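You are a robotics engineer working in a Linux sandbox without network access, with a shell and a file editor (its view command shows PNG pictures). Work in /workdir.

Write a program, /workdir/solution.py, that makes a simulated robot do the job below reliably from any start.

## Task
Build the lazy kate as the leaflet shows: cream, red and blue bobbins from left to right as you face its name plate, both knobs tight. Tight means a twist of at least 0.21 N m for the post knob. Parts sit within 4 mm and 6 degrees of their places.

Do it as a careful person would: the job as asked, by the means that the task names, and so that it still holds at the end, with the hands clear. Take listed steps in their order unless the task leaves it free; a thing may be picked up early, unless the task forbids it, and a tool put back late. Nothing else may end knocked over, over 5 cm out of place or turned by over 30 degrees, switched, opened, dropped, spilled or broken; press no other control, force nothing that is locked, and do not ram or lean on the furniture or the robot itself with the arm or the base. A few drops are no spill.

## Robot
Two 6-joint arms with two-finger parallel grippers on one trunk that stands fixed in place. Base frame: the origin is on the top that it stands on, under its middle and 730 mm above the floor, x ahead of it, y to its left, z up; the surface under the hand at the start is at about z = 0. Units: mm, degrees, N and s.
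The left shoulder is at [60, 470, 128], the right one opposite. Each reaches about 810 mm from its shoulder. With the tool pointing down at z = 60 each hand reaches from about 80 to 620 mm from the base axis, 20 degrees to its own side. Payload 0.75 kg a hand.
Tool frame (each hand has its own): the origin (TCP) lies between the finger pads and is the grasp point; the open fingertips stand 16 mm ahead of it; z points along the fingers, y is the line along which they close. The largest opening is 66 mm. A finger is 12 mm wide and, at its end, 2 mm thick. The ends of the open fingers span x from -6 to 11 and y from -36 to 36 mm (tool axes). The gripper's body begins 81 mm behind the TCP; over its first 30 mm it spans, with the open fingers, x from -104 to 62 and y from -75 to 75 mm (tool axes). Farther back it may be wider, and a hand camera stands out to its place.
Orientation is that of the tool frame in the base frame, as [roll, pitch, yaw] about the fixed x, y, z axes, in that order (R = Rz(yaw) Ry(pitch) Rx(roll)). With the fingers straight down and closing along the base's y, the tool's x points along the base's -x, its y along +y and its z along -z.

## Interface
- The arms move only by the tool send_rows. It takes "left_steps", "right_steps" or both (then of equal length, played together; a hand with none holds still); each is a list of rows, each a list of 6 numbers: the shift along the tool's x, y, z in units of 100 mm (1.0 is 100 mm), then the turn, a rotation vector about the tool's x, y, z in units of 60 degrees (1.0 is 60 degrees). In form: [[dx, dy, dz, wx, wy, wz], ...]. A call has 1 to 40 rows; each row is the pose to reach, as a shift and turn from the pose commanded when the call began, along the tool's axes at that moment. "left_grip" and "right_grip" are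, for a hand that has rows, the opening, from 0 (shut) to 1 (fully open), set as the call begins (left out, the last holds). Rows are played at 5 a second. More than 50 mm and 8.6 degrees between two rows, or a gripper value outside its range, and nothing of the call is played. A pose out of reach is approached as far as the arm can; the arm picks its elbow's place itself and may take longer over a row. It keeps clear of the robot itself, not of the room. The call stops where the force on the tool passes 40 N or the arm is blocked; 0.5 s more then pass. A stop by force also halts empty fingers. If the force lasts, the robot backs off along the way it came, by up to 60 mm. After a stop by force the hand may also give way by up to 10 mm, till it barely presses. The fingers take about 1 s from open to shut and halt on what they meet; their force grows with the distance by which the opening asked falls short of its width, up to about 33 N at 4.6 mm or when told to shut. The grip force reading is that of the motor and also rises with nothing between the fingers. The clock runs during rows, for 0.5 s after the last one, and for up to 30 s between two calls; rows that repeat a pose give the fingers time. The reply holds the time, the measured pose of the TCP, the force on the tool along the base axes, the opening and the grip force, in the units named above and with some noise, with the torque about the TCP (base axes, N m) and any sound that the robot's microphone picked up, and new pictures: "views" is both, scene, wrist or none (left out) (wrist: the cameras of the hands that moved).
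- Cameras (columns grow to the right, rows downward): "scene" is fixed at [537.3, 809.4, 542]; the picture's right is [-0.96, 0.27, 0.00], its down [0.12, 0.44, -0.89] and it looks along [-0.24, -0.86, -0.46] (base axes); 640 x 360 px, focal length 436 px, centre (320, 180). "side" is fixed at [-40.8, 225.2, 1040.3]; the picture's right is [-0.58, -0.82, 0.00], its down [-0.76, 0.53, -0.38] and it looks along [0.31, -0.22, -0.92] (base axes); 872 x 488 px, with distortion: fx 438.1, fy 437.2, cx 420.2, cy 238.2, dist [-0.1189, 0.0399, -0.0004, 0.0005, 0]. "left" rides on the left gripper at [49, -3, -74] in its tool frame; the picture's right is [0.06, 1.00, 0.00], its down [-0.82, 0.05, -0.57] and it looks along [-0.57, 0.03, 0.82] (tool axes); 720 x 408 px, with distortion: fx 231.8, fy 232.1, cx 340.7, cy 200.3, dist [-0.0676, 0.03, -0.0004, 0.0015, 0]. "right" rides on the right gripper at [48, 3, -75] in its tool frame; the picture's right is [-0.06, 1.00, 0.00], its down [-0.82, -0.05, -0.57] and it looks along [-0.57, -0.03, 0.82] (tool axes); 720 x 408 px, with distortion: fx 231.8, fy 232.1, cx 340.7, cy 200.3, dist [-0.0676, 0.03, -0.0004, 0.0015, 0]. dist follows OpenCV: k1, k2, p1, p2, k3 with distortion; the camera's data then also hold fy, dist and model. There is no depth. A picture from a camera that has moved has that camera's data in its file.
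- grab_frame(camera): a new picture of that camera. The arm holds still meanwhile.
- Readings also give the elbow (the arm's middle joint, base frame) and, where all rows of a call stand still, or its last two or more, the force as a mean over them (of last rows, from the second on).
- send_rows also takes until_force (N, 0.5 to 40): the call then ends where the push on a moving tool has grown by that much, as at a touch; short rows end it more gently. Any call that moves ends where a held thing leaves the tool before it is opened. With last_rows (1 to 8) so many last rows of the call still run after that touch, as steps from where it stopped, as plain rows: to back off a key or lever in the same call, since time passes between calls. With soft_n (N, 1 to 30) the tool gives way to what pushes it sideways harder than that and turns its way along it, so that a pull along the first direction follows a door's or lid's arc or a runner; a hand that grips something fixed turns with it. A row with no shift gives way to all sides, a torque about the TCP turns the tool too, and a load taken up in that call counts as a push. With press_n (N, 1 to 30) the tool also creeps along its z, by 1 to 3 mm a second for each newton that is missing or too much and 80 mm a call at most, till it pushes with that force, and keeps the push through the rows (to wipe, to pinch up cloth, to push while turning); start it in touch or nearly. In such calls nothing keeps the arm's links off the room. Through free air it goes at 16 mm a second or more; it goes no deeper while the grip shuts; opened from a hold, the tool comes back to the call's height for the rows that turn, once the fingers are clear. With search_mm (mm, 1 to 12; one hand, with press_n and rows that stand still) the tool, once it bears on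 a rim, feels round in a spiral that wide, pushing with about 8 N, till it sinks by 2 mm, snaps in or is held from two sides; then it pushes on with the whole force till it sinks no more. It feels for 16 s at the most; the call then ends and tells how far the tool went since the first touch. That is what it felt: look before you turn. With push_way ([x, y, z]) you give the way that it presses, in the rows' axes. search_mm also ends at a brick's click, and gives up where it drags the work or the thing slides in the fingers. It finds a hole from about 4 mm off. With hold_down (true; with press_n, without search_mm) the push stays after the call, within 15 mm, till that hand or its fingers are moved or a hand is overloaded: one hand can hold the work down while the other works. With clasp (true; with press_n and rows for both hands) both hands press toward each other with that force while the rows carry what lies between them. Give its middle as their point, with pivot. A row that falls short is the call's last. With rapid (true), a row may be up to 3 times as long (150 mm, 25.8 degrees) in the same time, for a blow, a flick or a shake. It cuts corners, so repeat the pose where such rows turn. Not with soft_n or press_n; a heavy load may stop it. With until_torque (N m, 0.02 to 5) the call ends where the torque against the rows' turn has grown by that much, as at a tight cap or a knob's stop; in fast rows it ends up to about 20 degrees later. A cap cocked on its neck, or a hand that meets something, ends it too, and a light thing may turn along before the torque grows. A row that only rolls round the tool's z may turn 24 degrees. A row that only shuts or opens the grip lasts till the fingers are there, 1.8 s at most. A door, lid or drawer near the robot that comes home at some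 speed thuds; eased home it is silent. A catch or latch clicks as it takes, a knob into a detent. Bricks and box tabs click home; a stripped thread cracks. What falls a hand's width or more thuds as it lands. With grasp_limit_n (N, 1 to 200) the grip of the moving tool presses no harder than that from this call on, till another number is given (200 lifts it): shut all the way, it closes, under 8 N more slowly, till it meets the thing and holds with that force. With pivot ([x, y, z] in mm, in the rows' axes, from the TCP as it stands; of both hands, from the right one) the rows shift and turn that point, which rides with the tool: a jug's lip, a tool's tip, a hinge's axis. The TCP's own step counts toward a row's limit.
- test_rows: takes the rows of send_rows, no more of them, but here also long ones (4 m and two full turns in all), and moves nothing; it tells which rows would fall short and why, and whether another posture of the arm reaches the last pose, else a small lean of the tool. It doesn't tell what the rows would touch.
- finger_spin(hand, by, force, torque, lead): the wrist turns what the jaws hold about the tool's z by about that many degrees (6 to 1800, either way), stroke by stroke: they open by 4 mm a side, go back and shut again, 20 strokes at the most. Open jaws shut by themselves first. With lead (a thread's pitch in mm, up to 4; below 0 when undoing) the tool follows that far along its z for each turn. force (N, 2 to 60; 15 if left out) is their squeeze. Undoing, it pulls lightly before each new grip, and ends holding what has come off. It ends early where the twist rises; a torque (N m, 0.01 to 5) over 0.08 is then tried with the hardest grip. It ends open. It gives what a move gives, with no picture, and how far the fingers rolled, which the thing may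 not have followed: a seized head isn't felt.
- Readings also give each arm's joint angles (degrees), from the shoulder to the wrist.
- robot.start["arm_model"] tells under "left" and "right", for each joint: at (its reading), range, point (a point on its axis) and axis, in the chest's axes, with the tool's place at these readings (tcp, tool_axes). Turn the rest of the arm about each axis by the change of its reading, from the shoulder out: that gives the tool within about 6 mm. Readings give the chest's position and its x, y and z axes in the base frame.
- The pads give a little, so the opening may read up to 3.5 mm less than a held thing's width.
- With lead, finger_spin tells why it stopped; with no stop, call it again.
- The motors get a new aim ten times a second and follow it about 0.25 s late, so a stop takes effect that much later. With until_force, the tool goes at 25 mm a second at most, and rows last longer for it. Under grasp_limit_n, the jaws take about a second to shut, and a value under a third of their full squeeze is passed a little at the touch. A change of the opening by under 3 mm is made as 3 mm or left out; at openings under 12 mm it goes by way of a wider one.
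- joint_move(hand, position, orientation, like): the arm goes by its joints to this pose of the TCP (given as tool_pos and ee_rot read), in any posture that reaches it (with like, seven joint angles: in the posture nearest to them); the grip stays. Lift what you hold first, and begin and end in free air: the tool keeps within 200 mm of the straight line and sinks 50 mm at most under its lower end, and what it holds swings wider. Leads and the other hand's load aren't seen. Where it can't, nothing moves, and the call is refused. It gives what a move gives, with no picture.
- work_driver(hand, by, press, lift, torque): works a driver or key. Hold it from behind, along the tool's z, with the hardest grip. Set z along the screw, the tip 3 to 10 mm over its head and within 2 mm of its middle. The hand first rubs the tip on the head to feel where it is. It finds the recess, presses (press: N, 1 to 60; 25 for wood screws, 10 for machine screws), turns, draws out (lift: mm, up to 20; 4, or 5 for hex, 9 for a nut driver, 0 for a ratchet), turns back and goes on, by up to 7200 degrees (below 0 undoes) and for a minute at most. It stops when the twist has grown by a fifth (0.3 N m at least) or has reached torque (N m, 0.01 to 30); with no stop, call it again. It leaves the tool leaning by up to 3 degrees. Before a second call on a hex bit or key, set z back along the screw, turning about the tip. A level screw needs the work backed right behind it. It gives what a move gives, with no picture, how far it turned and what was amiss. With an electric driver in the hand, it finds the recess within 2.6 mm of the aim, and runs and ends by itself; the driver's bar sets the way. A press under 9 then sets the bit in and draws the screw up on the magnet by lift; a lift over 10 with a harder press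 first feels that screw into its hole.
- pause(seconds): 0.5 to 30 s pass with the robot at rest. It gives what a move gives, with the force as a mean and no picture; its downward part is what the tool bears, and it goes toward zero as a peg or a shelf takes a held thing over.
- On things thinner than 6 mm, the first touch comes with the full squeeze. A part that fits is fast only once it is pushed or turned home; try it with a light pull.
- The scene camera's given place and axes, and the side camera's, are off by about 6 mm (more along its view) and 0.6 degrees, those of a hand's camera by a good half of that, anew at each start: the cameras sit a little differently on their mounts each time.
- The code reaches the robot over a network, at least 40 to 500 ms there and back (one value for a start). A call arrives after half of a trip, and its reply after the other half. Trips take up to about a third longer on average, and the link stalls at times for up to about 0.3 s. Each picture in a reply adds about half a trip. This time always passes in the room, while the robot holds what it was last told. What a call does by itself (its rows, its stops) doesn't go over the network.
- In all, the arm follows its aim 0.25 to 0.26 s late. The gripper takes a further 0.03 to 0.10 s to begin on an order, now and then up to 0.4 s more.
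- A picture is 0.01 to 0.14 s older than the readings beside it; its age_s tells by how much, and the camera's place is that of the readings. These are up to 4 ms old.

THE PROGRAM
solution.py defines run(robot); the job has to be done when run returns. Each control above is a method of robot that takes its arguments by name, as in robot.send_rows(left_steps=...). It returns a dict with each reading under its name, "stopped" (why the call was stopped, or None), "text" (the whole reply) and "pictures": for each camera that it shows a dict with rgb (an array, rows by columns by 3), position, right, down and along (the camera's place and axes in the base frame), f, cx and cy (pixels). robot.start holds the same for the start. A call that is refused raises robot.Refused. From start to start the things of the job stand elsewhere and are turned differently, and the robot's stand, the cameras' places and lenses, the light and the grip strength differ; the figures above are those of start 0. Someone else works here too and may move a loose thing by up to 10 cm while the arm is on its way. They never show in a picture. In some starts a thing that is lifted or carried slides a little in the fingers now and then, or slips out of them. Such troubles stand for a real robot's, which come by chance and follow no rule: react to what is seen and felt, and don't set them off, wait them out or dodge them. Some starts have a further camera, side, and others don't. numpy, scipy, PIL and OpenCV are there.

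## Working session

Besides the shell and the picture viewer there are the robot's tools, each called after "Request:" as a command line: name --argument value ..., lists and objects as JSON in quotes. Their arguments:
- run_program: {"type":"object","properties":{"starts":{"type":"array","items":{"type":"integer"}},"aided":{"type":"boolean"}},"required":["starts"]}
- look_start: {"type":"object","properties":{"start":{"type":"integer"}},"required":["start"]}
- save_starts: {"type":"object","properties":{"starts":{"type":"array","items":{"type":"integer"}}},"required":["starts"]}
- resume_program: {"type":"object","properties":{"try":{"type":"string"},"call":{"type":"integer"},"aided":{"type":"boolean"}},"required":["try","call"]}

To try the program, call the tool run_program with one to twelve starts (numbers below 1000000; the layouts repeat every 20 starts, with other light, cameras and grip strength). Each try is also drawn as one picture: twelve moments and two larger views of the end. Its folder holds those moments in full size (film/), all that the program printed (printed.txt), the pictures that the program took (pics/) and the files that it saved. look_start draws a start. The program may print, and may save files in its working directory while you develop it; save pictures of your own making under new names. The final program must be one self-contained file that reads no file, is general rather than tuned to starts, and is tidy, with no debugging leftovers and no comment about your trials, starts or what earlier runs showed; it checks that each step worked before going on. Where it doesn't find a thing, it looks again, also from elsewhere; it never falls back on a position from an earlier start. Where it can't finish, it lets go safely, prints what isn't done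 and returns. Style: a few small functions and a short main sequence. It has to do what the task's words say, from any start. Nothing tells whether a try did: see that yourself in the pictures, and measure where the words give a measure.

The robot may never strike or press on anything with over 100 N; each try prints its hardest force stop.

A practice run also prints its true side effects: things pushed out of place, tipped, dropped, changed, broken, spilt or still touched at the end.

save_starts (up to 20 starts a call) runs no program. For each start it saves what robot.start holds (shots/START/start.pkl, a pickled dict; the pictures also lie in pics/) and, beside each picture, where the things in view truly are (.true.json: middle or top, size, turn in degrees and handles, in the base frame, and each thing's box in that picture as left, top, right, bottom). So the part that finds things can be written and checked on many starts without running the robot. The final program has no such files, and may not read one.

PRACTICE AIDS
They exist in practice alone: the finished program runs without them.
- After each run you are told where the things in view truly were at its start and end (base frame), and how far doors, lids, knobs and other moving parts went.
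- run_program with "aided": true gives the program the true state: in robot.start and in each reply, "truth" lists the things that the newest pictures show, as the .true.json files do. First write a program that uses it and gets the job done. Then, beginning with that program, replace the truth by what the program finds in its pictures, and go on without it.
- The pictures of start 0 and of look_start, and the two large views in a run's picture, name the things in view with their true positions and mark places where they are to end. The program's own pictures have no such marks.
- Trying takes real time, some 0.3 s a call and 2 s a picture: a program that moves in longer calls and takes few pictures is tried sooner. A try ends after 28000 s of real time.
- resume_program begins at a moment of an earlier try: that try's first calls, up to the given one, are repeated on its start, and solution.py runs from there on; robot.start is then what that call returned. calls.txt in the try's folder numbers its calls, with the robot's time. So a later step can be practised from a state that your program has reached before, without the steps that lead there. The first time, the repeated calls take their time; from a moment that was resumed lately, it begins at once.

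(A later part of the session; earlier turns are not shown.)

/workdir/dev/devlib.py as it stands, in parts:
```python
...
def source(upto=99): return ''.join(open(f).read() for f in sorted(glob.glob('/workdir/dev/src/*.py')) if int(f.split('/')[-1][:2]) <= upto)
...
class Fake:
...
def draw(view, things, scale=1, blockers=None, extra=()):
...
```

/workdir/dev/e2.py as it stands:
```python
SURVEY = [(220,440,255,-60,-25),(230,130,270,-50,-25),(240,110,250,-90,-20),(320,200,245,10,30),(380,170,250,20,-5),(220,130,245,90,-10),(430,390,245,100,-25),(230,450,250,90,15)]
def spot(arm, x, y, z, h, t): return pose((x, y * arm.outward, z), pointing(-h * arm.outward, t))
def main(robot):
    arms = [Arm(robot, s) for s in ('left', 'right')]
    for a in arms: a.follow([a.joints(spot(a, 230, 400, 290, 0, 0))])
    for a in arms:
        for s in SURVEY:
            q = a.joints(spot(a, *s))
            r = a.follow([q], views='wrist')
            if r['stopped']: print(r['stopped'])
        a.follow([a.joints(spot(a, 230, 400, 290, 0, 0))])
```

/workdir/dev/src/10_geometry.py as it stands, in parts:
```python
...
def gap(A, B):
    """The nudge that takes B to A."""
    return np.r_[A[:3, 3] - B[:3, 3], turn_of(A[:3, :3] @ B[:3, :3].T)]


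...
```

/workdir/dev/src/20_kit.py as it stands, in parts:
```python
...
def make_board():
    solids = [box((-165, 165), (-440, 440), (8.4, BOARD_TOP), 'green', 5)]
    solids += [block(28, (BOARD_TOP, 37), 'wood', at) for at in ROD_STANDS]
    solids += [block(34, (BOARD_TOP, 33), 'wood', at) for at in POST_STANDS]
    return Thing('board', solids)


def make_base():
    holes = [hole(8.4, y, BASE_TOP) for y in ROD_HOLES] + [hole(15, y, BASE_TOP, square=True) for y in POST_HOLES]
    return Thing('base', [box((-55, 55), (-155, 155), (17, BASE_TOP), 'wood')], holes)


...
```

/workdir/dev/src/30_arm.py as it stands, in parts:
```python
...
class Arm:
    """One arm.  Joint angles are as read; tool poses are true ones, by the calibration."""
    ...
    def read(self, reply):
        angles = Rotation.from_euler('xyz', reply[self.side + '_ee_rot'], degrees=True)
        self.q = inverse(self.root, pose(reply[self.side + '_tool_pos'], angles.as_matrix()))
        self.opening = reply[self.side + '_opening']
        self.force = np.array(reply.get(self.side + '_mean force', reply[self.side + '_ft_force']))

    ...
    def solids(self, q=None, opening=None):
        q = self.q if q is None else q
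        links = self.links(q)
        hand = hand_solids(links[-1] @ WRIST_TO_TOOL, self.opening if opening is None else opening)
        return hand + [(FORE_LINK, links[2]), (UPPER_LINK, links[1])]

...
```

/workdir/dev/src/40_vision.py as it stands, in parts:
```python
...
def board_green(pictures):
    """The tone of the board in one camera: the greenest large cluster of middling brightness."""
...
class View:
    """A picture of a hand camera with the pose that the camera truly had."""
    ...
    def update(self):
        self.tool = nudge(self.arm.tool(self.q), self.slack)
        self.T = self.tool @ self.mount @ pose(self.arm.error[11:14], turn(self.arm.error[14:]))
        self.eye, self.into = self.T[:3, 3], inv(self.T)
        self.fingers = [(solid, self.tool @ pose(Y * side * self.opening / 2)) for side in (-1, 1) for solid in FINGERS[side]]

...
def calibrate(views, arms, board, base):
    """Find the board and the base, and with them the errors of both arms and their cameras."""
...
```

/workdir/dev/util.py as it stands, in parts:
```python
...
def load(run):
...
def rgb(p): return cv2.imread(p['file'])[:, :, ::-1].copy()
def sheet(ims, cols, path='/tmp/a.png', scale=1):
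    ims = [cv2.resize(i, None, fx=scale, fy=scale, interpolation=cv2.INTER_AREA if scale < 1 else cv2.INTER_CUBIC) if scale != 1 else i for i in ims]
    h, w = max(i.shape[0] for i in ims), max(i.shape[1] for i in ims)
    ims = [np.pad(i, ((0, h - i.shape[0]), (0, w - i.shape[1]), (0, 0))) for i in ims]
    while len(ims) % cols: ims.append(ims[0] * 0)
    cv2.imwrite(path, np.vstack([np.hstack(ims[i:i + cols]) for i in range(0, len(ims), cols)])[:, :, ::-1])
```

Request:
run_program --starts '[21,24,25,26,28,29,32,33,34,37]'

```text
start 21: the program ran to its end; ended at 84 s after 24 calls; force stops 0; side effects: none; picture: runs/007_start21/film.png
truly, at the start (base frame, mm): steel rod middle [395.0, -205.0, 86.0], turned -90.0 degrees; brake whorl middle [254.0, -312.0, 14.0], turned -101.0 degrees; cream yarn bobbin middle [288.0, 343.0, 55.0], turned 101.0 degrees; steel rod middle [395.0, -265.0, 86.0], turned -90.0 degrees; brake whorl middle [400.0, -414.0, 14.0], turned 13.0 degrees; red yarn bobbin middle [471.0, 298.0, 55.0], turned 79.0 degrees; steel rod middle [395.0, -325.0, 86.0], turned -90.0 degrees; brake whorl middle [482.0, -298.0, 14.0], turned 84.0 degrees; blue yarn bobbin middle [329.0, 529.0, 27.0], turned -10.0 degrees; post middle [225.0, 250.0, 91.0], turned -90.0 degrees; post middle [225.0, -210.0, 91.0], turned -90.0 degrees; top rail middle [459.0, 96.0, 16.0], turned 84.0 degrees; post knob middle [196.0, 350.0, 18.0], turned 100.0 degrees; post knob middle [159.0, -198.0, 13.0], turned 95.0 degrees; lazy kate base middle [305.0, 20.0, 26.0], turned -90.0 degrees; lazy kate kit board middle [335.0, 20.0, 19.0], turned -90.0 degrees
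truly, at the end (base frame, mm): steel rod middle [395.0, -205.0, 86.0], turned -90.0 degrees; brake whorl middle [254.0, -312.0, 14.0], turned -101.0 degrees; cream yarn bobbin middle [288.0, 343.0, 55.0], turned 101.0 degrees; steel rod middle [395.0, -265.0, 86.0], turned -90.0 degrees; brake whorl middle [400.0, -414.0, 14.0], turned 13.0 degrees; red yarn bobbin middle [471.0, 298.0, 55.0], turned 79.0 degrees; steel rod middle [395.0, -325.0, 86.0], turned -90.0 degrees; brake whorl middle [482.0, -298.0, 14.0], turned 84.0 degrees; blue yarn bobbin middle [329.0, 529.0, 27.0], turned -10.0 degrees; post middle [225.0, 250.0, 91.0], turned -90.0 degrees; post middle [225.0, -210.0, 91.0], turned -90.0 degrees; top rail middle [459.0, 96.0, 16.0], turned 84.0 degrees; post knob middle [196.0, 350.0, 18.0], turned 100.0 degrees; post knob middle [159.0, -198.0, 13.0], turned 95.0 degrees

start 24: the program ran to its end; ended at 86 s after 24 calls; force stops 0; side effects: none; picture: runs/007_start24/film.png
truly, at the start (base frame, mm): steel rod middle [395.0, -205.0, 86.0], turned -90.0 degrees; brake whorl middle [181.0, 34.0, 14.0], turned -153.0 degrees; cream yarn bobbin middle [290.0, 315.0, 55.0], turned -90.0 degrees; steel rod middle [395.0, -265.0, 86.0], turned -90.0 degrees; brake whorl middle [195.0, -272.0, 14.0], turned -101.0 degrees; red yarn bobbin middle [331.0, 226.0, 55.0], turned -80.0 degrees; steel rod middle [395.0, -325.0, 86.0], turned -90.0 degrees; brake whorl middle [213.0, -112.0, 14.0], turned -103.0 degrees; blue yarn bobbin middle [416.0, 363.0, 55.0], turned 81.0 degrees; post middle [225.0, 250.0, 91.0], turned -90.0 degrees; post middle [225.0, -210.0, 91.0], turned -90.0 degrees; top rail middle [491.0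, 249.0, 16.0], turned -89.0 degrees; post knob middle [201.0, 293.0, 18.0], turned 33.0 degrees; post knob middle [157.0, -330.0, 13.0], turned 78.0 degrees; lazy kate base middle [305.0, 20.0, 26.0], turned -90.0 degrees; lazy kate kit board middle [335.0, 20.0, 19.0], turned -90.0 degrees
truly, at the end (base frame, mm): steel rod middle [395.0, -205.0, 86.0], turned -90.0 degrees; brake whorl middle [181.0, 34.0, 14.0], turned -153.0 degrees; cream yarn bobbin middle [290.0, 315.0, 55.0], turned -90.0 degrees; steel rod middle [395.0, -265.0, 86.0], turned -90.0 degrees; brake whorl middle [195.0, -272.0, 14.0], turned -101.0 degrees; red yarn bobbin middle [331.0, 226.0, 55.0], turned -80.0 degrees; steel rod middle [395.0, -325.0, 86.0], turned -90.0 degrees; brake whorl middle [213.0, -112.0, 14.0], turned -103.0 degrees; blue yarn bobbin middle [416.0, 363.0, 55.0], turned 81.0 degrees; post middle [225.0, 250.0, 91.0], turned -90.0 degrees; post middle [225.0, -210.0, 91.0], turned -90.0 degrees; top rail middle [491.0, 249.0, 16.0], turned -89.0 degrees; post knob middle [201.0, 293.0, 18.0], turned 33.0 degrees; post knob middle [157.0, -330.0, 13.0], turned 78.0 degrees

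start 25: the program ran to its end; ended at 79 s after 24 calls; force stops 0; side effects: none; picture: runs/007_start25/film.png
truly, at the start (base frame, mm): steel rod middle [395.0, -155.0, 86.0], turned -90.0 degrees; brake whorl middle [180.0, -224.0, 14.0], turned 110.0 degrees; cream yarn bobbin middle [290.0, 365.0, 55.0], turned -90.0 degrees; steel rod middle [395.0, -215.0, 86.0], turned -90.0 degrees; brake whorl middle [191.0, -49.0, 14.0], turned -45.0 degrees; red yarn bobbin middle [366.0, 278.0, 55.0], turned -116.0 degrees; steel rod middle [395.0, -275.0, 86.0], turned -90.0 degrees; brake whorl middle [103.0, -129.0, 5.0], turned 144.0 degrees; blue yarn bobbin middle [391.0, 383.0, 55.0], turned 61.0 degrees; post middle [225.0, 300.0, 91.0], turned -90.0 degrees; post middle [225.0, -160.0, 91.0], turned -90.0 degrees; top rail middle [430.0, 70.0, 22.0], turned -90.0 degrees; post knob middle [262.0, 424.0, 18.0], turned 0.0 degrees; post knob middle [299.0, -236.0, 18.0], turned -19.0 degrees; lazy kate base middle [305.0, 70.0, 26.0], turned -90.0 degrees; lazy kate kit board middle [335.0, 70.0, 19.0], turned -90.0 degrees
truly, at the end (base frame, mm): steel rod middle [395.0, -155.0, 86.0], turned -90.0 degrees; brake whorl middle [180.0, -224.0, 14.0], turned 110.0 degrees; cream yarn bobbin middle [290.0, 365.0, 55.0], turned -90.0 degrees; steel rod middle [395.0, -215.0, 86.0], turned -90.0 degrees; brake whorl middle [191.0, -49.0, 14.0], turned -45.0 degrees; red yarn bobbin middle [366.0, 278.0, 55.0], turned -116.0 degrees; steel rod middle [395.0, -275.0, 86.0], turned -90.0 degrees; brake whorl middle [103.0, -129.0, 5.0], turned 144.0 degrees; blue yarn bobbin middle [391.0, 383.0, 55.0], turned 61.0 degrees; post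 middle [225.0, 300.0, 91.0], turned -90.0 degrees; post middle [225.0, -160.0, 91.0], turned -90.0 degrees; top rail middle [430.0, 70.0, 22.0], turned -90.0 degrees; post knob middle [262.0, 424.0, 18.0], turned 0.0 degrees; post knob middle [299.0, -236.0, 18.0], turned -19.0 degrees; lazy kate base middle [305.0, 70.0, 26.0], turned -90.0 degrees

start 26: the program ran to its end; ended at 80 s after 24 calls; force stops 0; side effects: none; picture: runs/007_start26/film.png
truly, at the start (base frame, mm): steel rod middle [395.0, -155.0, 86.0], turned -90.0 degrees; brake whorl middle [319.0, -359.0, 14.0], turned 139.0 degrees; cream yarn bobbin middle [328.0, 384.0, 55.0], turned -174.0 degrees; steel rod middle [395.0, -215.0, 86.0], turned -90.0 degrees; brake whorl middle [166.0, 10.0, 12.0], turned 83.0 degrees; red yarn bobbin middle [445.0, 319.0, 55.0], turned 80.0 degrees; steel rod middle [395.0, -275.0, 86.0], turned -90.0 degrees; brake whorl middle [454.0, -275.0, 14.0], turned -42.0 degrees; blue yarn bobbin middle [364.0, 486.0, 55.0], turned 0.0 degrees; post middle [225.0, 300.0, 91.0], turned -90.0 degrees; post middle [225.0, -160.0, 91.0], turned -90.0 degrees; top rail middle [506.0, -72.0, 14.0], turned -90.0 degrees; post knob middle [196.0, 358.0, 18.0], turned -143.0 degrees; post knob middle [346.0, -228.0, 18.0], turned -88.0 degrees; lazy kate base middle [305.0, 70.0, 26.0], turned -90.0 degrees; lazy kate kit board middle [335.0, 70.0, 19.0], turned -90.0 degrees
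truly, at the end (base frame, mm): steel rod middle [395.0, -155.0, 86.0], turned -90.0 degrees; brake whorl middle [319.0, -359.0, 14.0], turned 139.0 degrees; cream yarn bobbin middle [328.0, 384.0, 55.0], turned -174.0 degrees; steel rod middle [395.0, -215.0, 86.0], turned -90.0 degrees; brake whorl middle [166.0, 10.0, 12.0], turned 83.0 degrees; red yarn bobbin middle [445.0, 319.0, 55.0], turned 80.0 degrees; steel rod middle [395.0, -275.0, 86.0], turned -90.0 degrees; brake whorl middle [454.0, -275.0, 14.0], turned -42.0 degrees; blue yarn bobbin middle [364.0, 486.0, 55.0], turned 0.0 degrees; post middle [225.0, 300.0, 91.0], turned -90.0 degrees; post middle [225.0, -160.0, 91.0], turned -90.0 degrees; top rail middle [506.0, -72.0, 14.0], turned -90.0 degrees; post knob middle [196.0, 358.0, 18.0], turned -143.0 degrees; post knob middle [346.0, -228.0, 18.0], turned -88.0 degrees; lazy kate base middle [305.0, 70.0, 26.0], turned -90.0 degrees

start 28: the program ran to its end; ended at 75 s after 24 calls; force stops 0; side effects: none; picture: runs/007_start28/film.png
truly, at the start (base frame, mm): steel rod middle [395.0, -205.0, 86.0], turned -90.0 degrees; brake whorl middle [175.0, -183.0, 14.0], turned -59.0 degrees; cream yarn bobbin middle [320.0, 275.0, 55.0], turned -18.0 degrees; steel rod middle [395.0, -265.0, 86.0], turned -90.0 degrees; brake whorl middle [312.0, -177.0, 14.0], turned -58.0 degrees; red yarn bobbin middle [404.0, 240.0, 55.0], turned -107.0 degrees; steel rod middle [395.0, -325.0, 86.0], turned -90.0 degrees; brake whorl middle [399.0, -388.0, 14.0], turned 125.0 degrees; blue yarn bobbin middle [425.0, 362.0, 55.0], turned -132.0 degrees; post middle [225.0, 250.0, 91.0], turned -90.0 degrees; post middle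 [225.0, -210.0, 91.0], turned -90.0 degrees; top rail middle [409.0, 23.0, 20.0], turned 93.0 degrees; post knob middle [202.0, 355.0, 18.0], turned -54.0 degrees; post knob middle [321.0, -406.0, 18.0], turned 59.0 degrees; lazy kate base middle [305.0, 20.0, 26.0], turned -90.0 degrees; lazy kate kit board middle [335.0, 20.0, 19.0], turned -90.0 degrees
truly, at the end (base frame, mm): steel rod middle [395.0, -205.0, 86.0], turned -90.0 degrees; brake whorl middle [175.0, -183.0, 14.0], turned -59.0 degrees; cream yarn bobbin middle [320.0, 275.0, 55.0], turned -18.0 degrees; steel rod middle [395.0, -265.0, 86.0], turned -90.0 degrees; brake whorl middle [312.0, -177.0, 14.0], turned -58.0 degrees; red yarn bobbin middle [404.0, 240.0, 55.0], turned -107.0 degrees; steel rod middle [395.0, -325.0, 86.0], turned -90.0 degrees; brake whorl middle [399.0, -388.0, 14.0], turned 125.0 degrees; blue yarn bobbin middle [425.0, 362.0, 55.0], turned -132.0 degrees; post middle [225.0, 250.0, 91.0], turned -90.0 degrees; post middle [225.0, -210.0, 91.0], turned -90.0 degrees; top rail middle [409.0, 23.0, 20.0], turned 93.0 degrees; post knob middle [202.0, 355.0, 18.0], turned -54.0 degrees; post knob middle [321.0, -406.0, 18.0], turned 59.0 degrees

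start 29: the program ran to its end; ended at 84 s after 24 calls; force stops 0; side effects: none; picture: runs/007_start29/film.png
truly, at the start (base frame, mm): steel rod middle [395.0, -205.0, 86.0], turned -90.0 degrees; brake whorl middle [450.0, -375.0, 14.0], turned 67.0 degrees; cream yarn bobbin middle [318.0, 265.0, 55.0], turned 68.0 degrees; steel rod middle [395.0, -265.0, 86.0], turned -90.0 degrees; brake whorl middle [370.0, -423.0, 13.0], turned 15.0 degrees; red yarn bobbin middle [450.0, 223.0, 55.0], turned 131.0 degrees; steel rod middle [395.0, -325.0, 86.0], turned -90.0 degrees; brake whorl middle [450.0, -313.0, 14.0], turned -95.0 degrees; blue yarn bobbin middle [383.0, 422.0, 55.0], turned 76.0 degrees; post middle [225.0, 250.0, 91.0], turned -90.0 degrees; post middle [225.0, -210.0, 91.0], turned -90.0 degrees; top rail middle [464.0, -9.0, 19.0], turned -99.0 degrees; post knob middle [261.0, 355.0, 18.0], turned -27.0 degrees; post knob middle [221.0, -62.0, 18.0], turned -3.0 degrees; lazy kate base middle [305.0, 20.0, 26.0], turned -90.0 degrees; lazy kate kit board middle [335.0, 20.0, 19.0], turned -90.0 degrees
truly, at the end (base frame, mm): steel rod middle [395.0, -205.0, 86.0], turned -90.0 degrees; brake whorl middle [450.0, -375.0, 14.0], turned 67.0 degrees; cream yarn bobbin middle [318.0, 265.0, 55.0], turned 68.0 degrees; steel rod middle [395.0, -265.0, 86.0], turned -90.0 degrees; brake whorl middle [370.0, -423.0, 13.0], turned 15.0 degrees; red yarn bobbin middle [450.0, 223.0, 55.0], turned 131.0 degrees; steel rod middle [395.0, -325.0, 86.0], turned -90.0 degrees; brake whorl middle [450.0, -313.0, 14.0], turned -95.0 degrees; blue yarn bobbin middle [383.0, 422.0, 55.0], turned 76.0 degrees; post middle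 [225.0, 250.0, 91.0], turned -90.0 degrees; post middle [225.0, -210.0, 91.0], turned -90.0 degrees; top rail middle [464.0, -9.0, 19.0], turned -99.0 degrees; post knob middle [261.0, 355.0, 18.0], turned -27.0 degrees; post knob middle [221.0, -62.0, 18.0], turned -3.0 degrees

start 32: the program ran to its end; ended at 79 s after 24 calls; force stops 0; side effects: none; picture: runs/007_start32/film.png
truly, at the start (base frame, mm): steel rod middle [395.0, -305.0, 86.0], turned -90.0 degrees; brake whorl middle [396.0, -260.0, 14.0], turned -71.0 degrees; cream yarn bobbin middle [231.0, 269.0, 55.0], turned -19.0 degrees; steel rod middle [395.0, -365.0, 86.0], turned -90.0 degrees; brake whorl middle [344.0, -325.0, 14.0], turned 41.0 degrees; red yarn bobbin middle [419.0, 198.0, 55.0], turned -148.0 degrees; steel rod middle [395.0, -425.0, 86.0], turned -90.0 degrees; brake whorl middle [271.0, -524.0, 13.0], turned -145.0 degrees; blue yarn bobbin middle [348.0, 306.0, 55.0], turned 95.0 degrees; post middle [225.0, 150.0, 91.0], turned -90.0 degrees; post middle [225.0, -310.0, 91.0], turned -90.0 degrees; top rail middle [467.0, -222.0, 16.0], turned 82.0 degrees; post knob middle [157.0, 325.0, 11.0], turned 4.0 degrees; post knob middle [249.0, -353.0, 18.0], turned -157.0 degrees; lazy kate base middle [305.0, -80.0, 26.0], turned -90.0 degrees; lazy kate kit board middle [335.0, -80.0, 19.0], turned -90.0 degrees
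truly, at the end (base frame, mm): steel rod middle [395.0, -305.0, 86.0], turned -90.0 degrees; brake whorl middle [396.0, -260.0, 14.0], turned -71.0 degrees; cream yarn bobbin middle [231.0, 269.0, 55.0], turned -19.0 degrees; steel rod middle [395.0, -365.0, 86.0], turned -90.0 degrees; brake whorl middle [344.0, -325.0, 14.0], turned 41.0 degrees; red yarn bobbin middle [419.0, 198.0, 55.0], turned -148.0 degrees; steel rod middle [395.0, -425.0, 86.0], turned -90.0 degrees; brake whorl middle [271.0, -524.0, 13.0], turned -145.0 degrees; blue yarn bobbin middle [348.0, 306.0, 55.0], turned 95.0 degrees; post middle [225.0, 150.0, 91.0], turned -90.0 degrees; post middle [225.0, -310.0, 91.0], turned -90.0 degrees; top rail middle [467.0, -222.0, 16.0], turned 82.0 degrees; post knob middle [157.0, 325.0, 11.0], turned 4.0 degrees; post knob middle [249.0, -353.0, 18.0], turned -157.0 degrees; lazy kate base middle [305.0, -80.0, 26.0], turned -90.0 degrees; lazy kate kit board middle [335.0, -80.0, 19.0], turned -90.0 degrees

start 33: the program ran to its end; ended at 83 s after 24 calls; force stops 0; side effects: none; picture: runs/007_start33/film.png
truly, at the start (base frame, mm): steel rod middle [395.0, -205.0, 86.0], turned -90.0 degrees; brake whorl middle [490.0, -67.0, 14.0], turned 111.0 degrees; cream yarn bobbin middle [327.0, 305.0, 55.0], turned -157.0 degrees; steel rod middle [395.0, -265.0, 86.0], turned -90.0 degrees; brake whorl middle [182.0, -19.0, 14.0], turned 167.0 degrees; red yarn bobbin middle [414.0, 214.0, 55.0], turned 179.0 degrees; steel rod middle [395.0, -325.0, 86.0], turned -90.0 degrees; brake whorl middle [493.0, -330.0, 14.0], turned 24.0 degrees; blue yarn bobbin middle [457.0, 334.0, 55.0], turned -73.0 degrees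; post middle [225.0, 250.0, 91.0], turned -90.0 degrees; post middle [225.0, -210.0, 91.0], turned -90.0 degrees; top rail middle [416.0, -13.0, 20.0], turned 98.0 degrees; post knob middle [282.0, 418.0, 18.0], turned 160.0 degrees; post knob middle [134.0, -107.0, 9.0], turned 88.0 degrees; lazy kate base middle [305.0, 20.0, 26.0], turned -90.0 degrees; lazy kate kit board middle [335.0, 20.0, 19.0], turned -90.0 degrees
truly, at the end (base frame, mm): steel rod middle [395.0, -205.0, 86.0], turned -90.0 degrees; brake whorl middle [490.0, -67.0, 14.0], turned 111.0 degrees; cream yarn bobbin middle [327.0, 305.0, 55.0], turned -157.0 degrees; steel rod middle [395.0, -265.0, 86.0], turned -90.0 degrees; brake whorl middle [182.0, -19.0, 14.0], turned 167.0 degrees; red yarn bobbin middle [414.0, 214.0, 55.0], turned 179.0 degrees; steel rod middle [395.0, -325.0, 86.0], turned -90.0 degrees; brake whorl middle [493.0, -330.0, 14.0], turned 24.0 degrees; blue yarn bobbin middle [457.0, 334.0, 55.0], turned -73.0 degrees; post middle [225.0, 250.0, 91.0], turned -90.0 degrees; post middle [225.0, -210.0, 91.0], turned -90.0 degrees; top rail middle [416.0, -13.0, 20.0], turned 98.0 degrees; post knob middle [282.0, 418.0, 18.0], turned 160.0 degrees; post knob middle [134.0, -107.0, 9.0], turned 88.0 degrees

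start 34: the program ran to its end; ended at 77 s after 24 calls; force stops 0; side effects: none; picture: runs/007_start34/film.png
truly, at the start (base frame, mm): steel rod middle [395.0, -205.0, 86.0], turned -90.0 degrees; brake whorl middle [341.0, -276.0, 14.0], turned 77.0 degrees; cream yarn bobbin middle [290.0, 315.0, 55.0], turned -90.0 degrees; steel rod middle [395.0, -265.0, 86.0], turned -90.0 degrees; brake whorl middle [491.0, -51.0, 14.0], turned -84.0 degrees; red yarn bobbin middle [405.0, 232.0, 55.0], turned -141.0 degrees; steel rod middle [395.0, -325.0, 86.0], turned -90.0 degrees; brake whorl middle [200.0, -77.0, 14.0], turned -136.0 degrees; blue yarn bobbin middle [404.0, 426.0, 55.0], turned -54.0 degrees; post middle [225.0, 250.0, 91.0], turned -90.0 degrees; post middle [225.0, -210.0, 91.0], turned -90.0 degrees; top rail middle [419.0, 7.0, 22.0], turned -100.0 degrees; post knob middle [261.0, 384.0, 18.0], turned 43.0 degrees; post knob middle [160.0, -307.0, 11.0], turned -1.0 degrees; lazy kate base middle [305.0, 20.0, 26.0], turned -90.0 degrees; lazy kate kit board middle [335.0, 20.0, 19.0], turned -90.0 degrees
truly, at the end (base frame, mm): steel rod middle [395.0, -205.0, 86.0], turned -90.0 degrees; brake whorl middle [341.0, -276.0, 14.0], turned 77.0 degrees; cream yarn bobbin middle [290.0, 315.0, 55.0], turned -90.0 degrees; steel rod middle [395.0, -265.0, 86.0], turned -90.0 degrees; brake whorl middle [491.0, -51.0, 14.0], turned -84.0 degrees; red yarn bobbin middle [405.0, 232.0, 55.0], turned -141.0 degrees; steel rod middle [395.0, -325.0, 86.0], turned -90.0 degrees; brake whorl middle [200.0, -77.0, 14.0], turned -136.0 degrees; blue yarn bobbin middle [404.0, 426.0, 55.0], turned -54.0 degrees;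 post middle [225.0, 250.0, 91.0], turned -90.0 degrees; post middle [225.0, -210.0, 91.0], turned -90.0 degrees; top rail middle [419.0, 7.0, 22.0], turned -100.0 degrees; post knob middle [261.0, 384.0, 18.0], turned 43.0 degrees; post knob middle [160.0, -307.0, 11.0], turned -1.0 degrees

start 37: the program ran to its end; ended at 83 s after 24 calls; force stops 0; side effects: none; picture: runs/007_start37/film.png
truly, at the start (base frame, mm): steel rod middle [395.0, -205.0, 86.0], turned -90.0 degrees; brake whorl middle [450.0, -260.0, 14.0], turned -131.0 degrees; cream yarn bobbin middle [230.0, 316.0, 55.0], turned 116.0 degrees; steel rod middle [395.0, -265.0, 86.0], turned -90.0 degrees; brake whorl middle [454.0, -345.0, 14.0], turned -9.0 degrees; red yarn bobbin middle [403.0, 235.0, 55.0], turned -15.0 degrees; steel rod middle [395.0, -325.0, 86.0], turned -90.0 degrees; brake whorl middle [209.0, -119.0, 14.0], turned -3.0 degrees; blue yarn bobbin middle [421.0, 349.0, 55.0], turned 164.0 degrees; post middle [225.0, 250.0, 91.0], turned -90.0 degrees; post middle [225.0, -210.0, 91.0], turned -90.0 degrees; top rail middle [486.0, 115.0, 16.0], turned 89.0 degrees; post knob middle [152.0, 299.0, 9.0], turned 145.0 degrees; post knob middle [343.0, -284.0, 18.0], turned -115.0 degrees; lazy kate base middle [305.0, 20.0, 26.0], turned -90.0 degrees; lazy kate kit board middle [335.0, 20.0, 19.0], turned -90.0 degrees
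truly, at the end (base frame, mm): steel rod middle [395.0, -205.0, 86.0], turned -90.0 degrees; brake whorl middle [450.0, -260.0, 14.0], turned -131.0 degrees; cream yarn bobbin middle [230.0, 316.0, 55.0], turned 116.0 degrees; steel rod middle [395.0, -265.0, 86.0], turned -90.0 degrees; brake whorl middle [454.0, -345.0, 14.0], turned -9.0 degrees; red yarn bobbin middle [403.0, 235.0, 55.0], turned -15.0 degrees; steel rod middle [395.0, -325.0, 86.0], turned -90.0 degrees; brake whorl middle [209.0, -119.0, 14.0], turned -3.0 degrees; blue yarn bobbin middle [421.0, 349.0, 55.0], turned 164.0 degrees; post middle [225.0, 250.0, 91.0], turned -90.0 degrees; post middle [225.0, -210.0, 91.0], turned -90.0 degrees; top rail middle [486.0, 115.0, 16.0], turned 89.0 degrees; post knob middle [152.0, 299.0, 9.0], turned 145.0 degrees; post knob middle [343.0, -284.0, 18.0], turned -115.0 degrees
```

```bash
cd /workdir/dev
cat > t2.py <<'EOF'
from devlib import *
import time
exec(source(45))
def survey_of(run, n=8):
    L = load(run); robot = Fake(L[0][2]); arms = [Arm(robot, s) for s in ('left', 'right')]; views = []
    for a, b in (arms, arms[::-1]):
        R = [r for n_, kw, r in L[1:] if a.side in (r.get('pictures') or {})][:n]
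        pics = [dict(r['pictures'][a.side], rgb=rgb(r['pictures'][a.side])) for r in R]
        a.green = board_green(pics)
        for r, p in zip(R, pics): a.read(r); b.read(r); views.append(View(a, p, b.solids()))
    return L, arms, views
def cached(run):
    L, arms, views = survey_of(run); board, base = make_board(), make_base()
    board.T, base.T, E, S = pickle.load(open(f'/tmp/cal_{run}.pkl', 'rb'))
    for a, e in zip(arms, E): a.error = e
    for v, s in zip(views, S): v.slack = s; v.update()
    return L, arms, views, board, base
if __name__ == '__main__':
  for run in sys.argv[1:]:
    L, arms, views = survey_of(run)
    board, base = make_board(), make_base(); t = time.time()
    print(run, '%.2f' % calibrate(views, arms, board, base), board.T[:2, 3], gap(base.T, board.T)[[0, 1, 5]], np.std([v.slack for v in views], 0))
    print('   ', arms[0].error.round(1), '\n   ', arms[1].error.round(1))
    pickle.dump((board.T, base.T, [a.error for a in arms], [v.slack for v in views]), open(f'/tmp/cal_{run}.pkl', 'wb'))
  sheet([draw(v, [board, base])[:260] for v in views[:8]], 2, scale=0.9)
EOF
python3 t2.py $(cd ../runs; ls -d 007*)
```

```text
007_start21 0.79 [337.95  17.74] [-30.09   0.69  -0.04] [0.2  0.23 0.16 0.02 0.01 0.03]
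    [-2.2 -0.3 -0.4  4.4 -3.  -1.2 -3.2 -1.7  0.   0.5  0.6  0.5  1.1  1.3  0.  -0.2  0.1] 
    [-0.9  0.3 -0.2  0.3  2.3 -1.5  3.2  1.9  0.9 -0.  -0.1  2.  -1.   7.6  0.1  0.3 -0.9]
007_start24 0.77 [339.95  16.07] [-30.13   0.52  -0.02] [0.18 0.26 0.22 0.02 0.02 0.02]
    [-0.5 -0.4 -0.1  0.4 -2.2 -5.9  0.6 -2.7 -0.7  0.1  0.3 -0.8 -3.9  3.6  0.   0.6 -0.1] 
    [ 1.7 -0.  -0.2 -6.6 -0.4 -2.2 -1.1  3.5 -0.2 -0.5 -0.  -1.6 -1.9  0.6 -0.2  0.3 -0.5]
007_start25 0.86 [337.9   67.61] [-30.08   0.19  -0.  ] [0.21 0.26 0.21 0.01 0.02 0.03]
    [ 1.6 -0.   0.2 -5.4 -0.6 -0.2  1.5  2.3  0.3 -0.3 -0.3 -0.3  1.1  1.9  0.1  0.5 -0.4] 
    [ 0.1  0.1 -0.1 -0.  -1.4  3.3 -1.5 -1.9  1.   0.  -0.1 -1.2  0.  -2.5 -0.1  0.7 -1.1]
007_start26 0.75 [338.72  69.26] [-30.04   0.26   0.  ] [0.26 0.26 0.22 0.02 0.02 0.02]
    [  0.4   0.1  -0.1  -1.7  -1.1  -0.6   0.4   1.7  -0.   -0.1  -0.    1.2  -0.1 -10.5  -0.5  -0.   -0.1] 
    [ 0.   0.5 -0.3 -0.2 -0.5 -1.1 -0.4 -1.9  1.2  0.  -0.2  1.5 -0.1  0.4  0.1 -0.9  0.9]
007_start28 0.83 [335.51  19.52] [-30.15   0.21  -0.02] [0.22 0.23 0.22 0.02 0.02 0.02]
    [ 0.5  0.2  0.  -1.4  0.4 -0.7  0.9  1.3 -0.8 -0.1 -0.3  1.6  0.6 -1.9  0.   0.2  0.1] 
    [ 0.2  0.3 -0.2 -0.3 -0.4  1.3 -0.4 -1.2 -0.3  0.  -0.1  1.3  0.4  1.1  0.1 -0.6  0.9]
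007_start29 0.79 [337.57  18.68] [-30.12   0.39  -0.03] [0.28 0.31 0.22 0.02 0.02 0.02]
    [ 0.4 -0.2  0.4 -1.5 -1.4  0.3  1.   0.2 -0.1 -0.1 -0.   1.3 -0.6  5.9 -0.2 -0.2 -0.1] 
    [ 0.6  0.  -0.1 -2.4 -0.7  4.6 -0.9  0.2  1.5 -0.3  0.   2.   1.4  1.8 -0.2  0.1 -0.5]
007_start32 0.78 [346.25 -79.43] [-30.09  -0.1   -0.04] [0.27 0.31 0.17 0.01 0.02 0.02]
    [ 0.2  0.1 -0.5 -0.  -1.6 -3.1  1.1 -1.8 -1.4 -0.   0.1  3.   6.   7.  -0.  -0.3 -0.1] 
    [ 0.8 -0.2 -0.3 -2.  -3.5 -0.4 -1.3  1.7  0.5 -0.1  0.4 -1.5  0.6  0.5 -0.2  0.5 -0.6]
007_start33 0.80 [333.3   18.17] [-30.07   0.18  -0.02] [0.16 0.28 0.2  0.02 0.01 0.02]
    [ 0.7 -0.3 -0.5 -2.5  1.6  3.   1.2  0.9 -0.3 -0.2  0.6 -2.4 -1.  -1.6 -0.2  0.1 -0.3] 
    [ 0.4 -0.   0.2 -1.3 -0.1 -3.9 -0.9 -0.6  1.1 -0.1  0.1  2.  -1.4 -1.8  0.3  0.5 -0.6]
007_start34 0.82 [336.61  21.15] [-30.16   0.19  -0.02] [0.24 0.21 0.19 0.01 0.01 0.01]
    [-0.2  0.3 -0.7  0.3 -0.2  1.1 -0.8  1.3 -1.6 -0.1 -0.   0.1 -0.2  1.6 -0.2  0.1 -0.3] 
    [-0.6  0.4  0.2  1.4  0.2  0.2  1.1 -0.9  1.6 -0.  -0.4  3.2  2.5 -1.6  0.3 -0.4  0.7]
007_start37 0.76 [330.24  21.61] [-30.21  -0.11  -0.02] [0.19 0.18 0.21 0.01 0.01 0.02]
    [ 0.1 -0.4  0.1  0.   1.6  1.9  0.2  2.  -0.2  0.1  0.2 -0.1  0.1 -5.6 -0.1  0.4 -0.7] 
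    [-0.3 -0.1 -0.1  1.5  1.   1.   0.5 -1.7 -0.5  0.2  0.2 -6.3  0.7 -0.6  0.1 -0.2  0.1]
```

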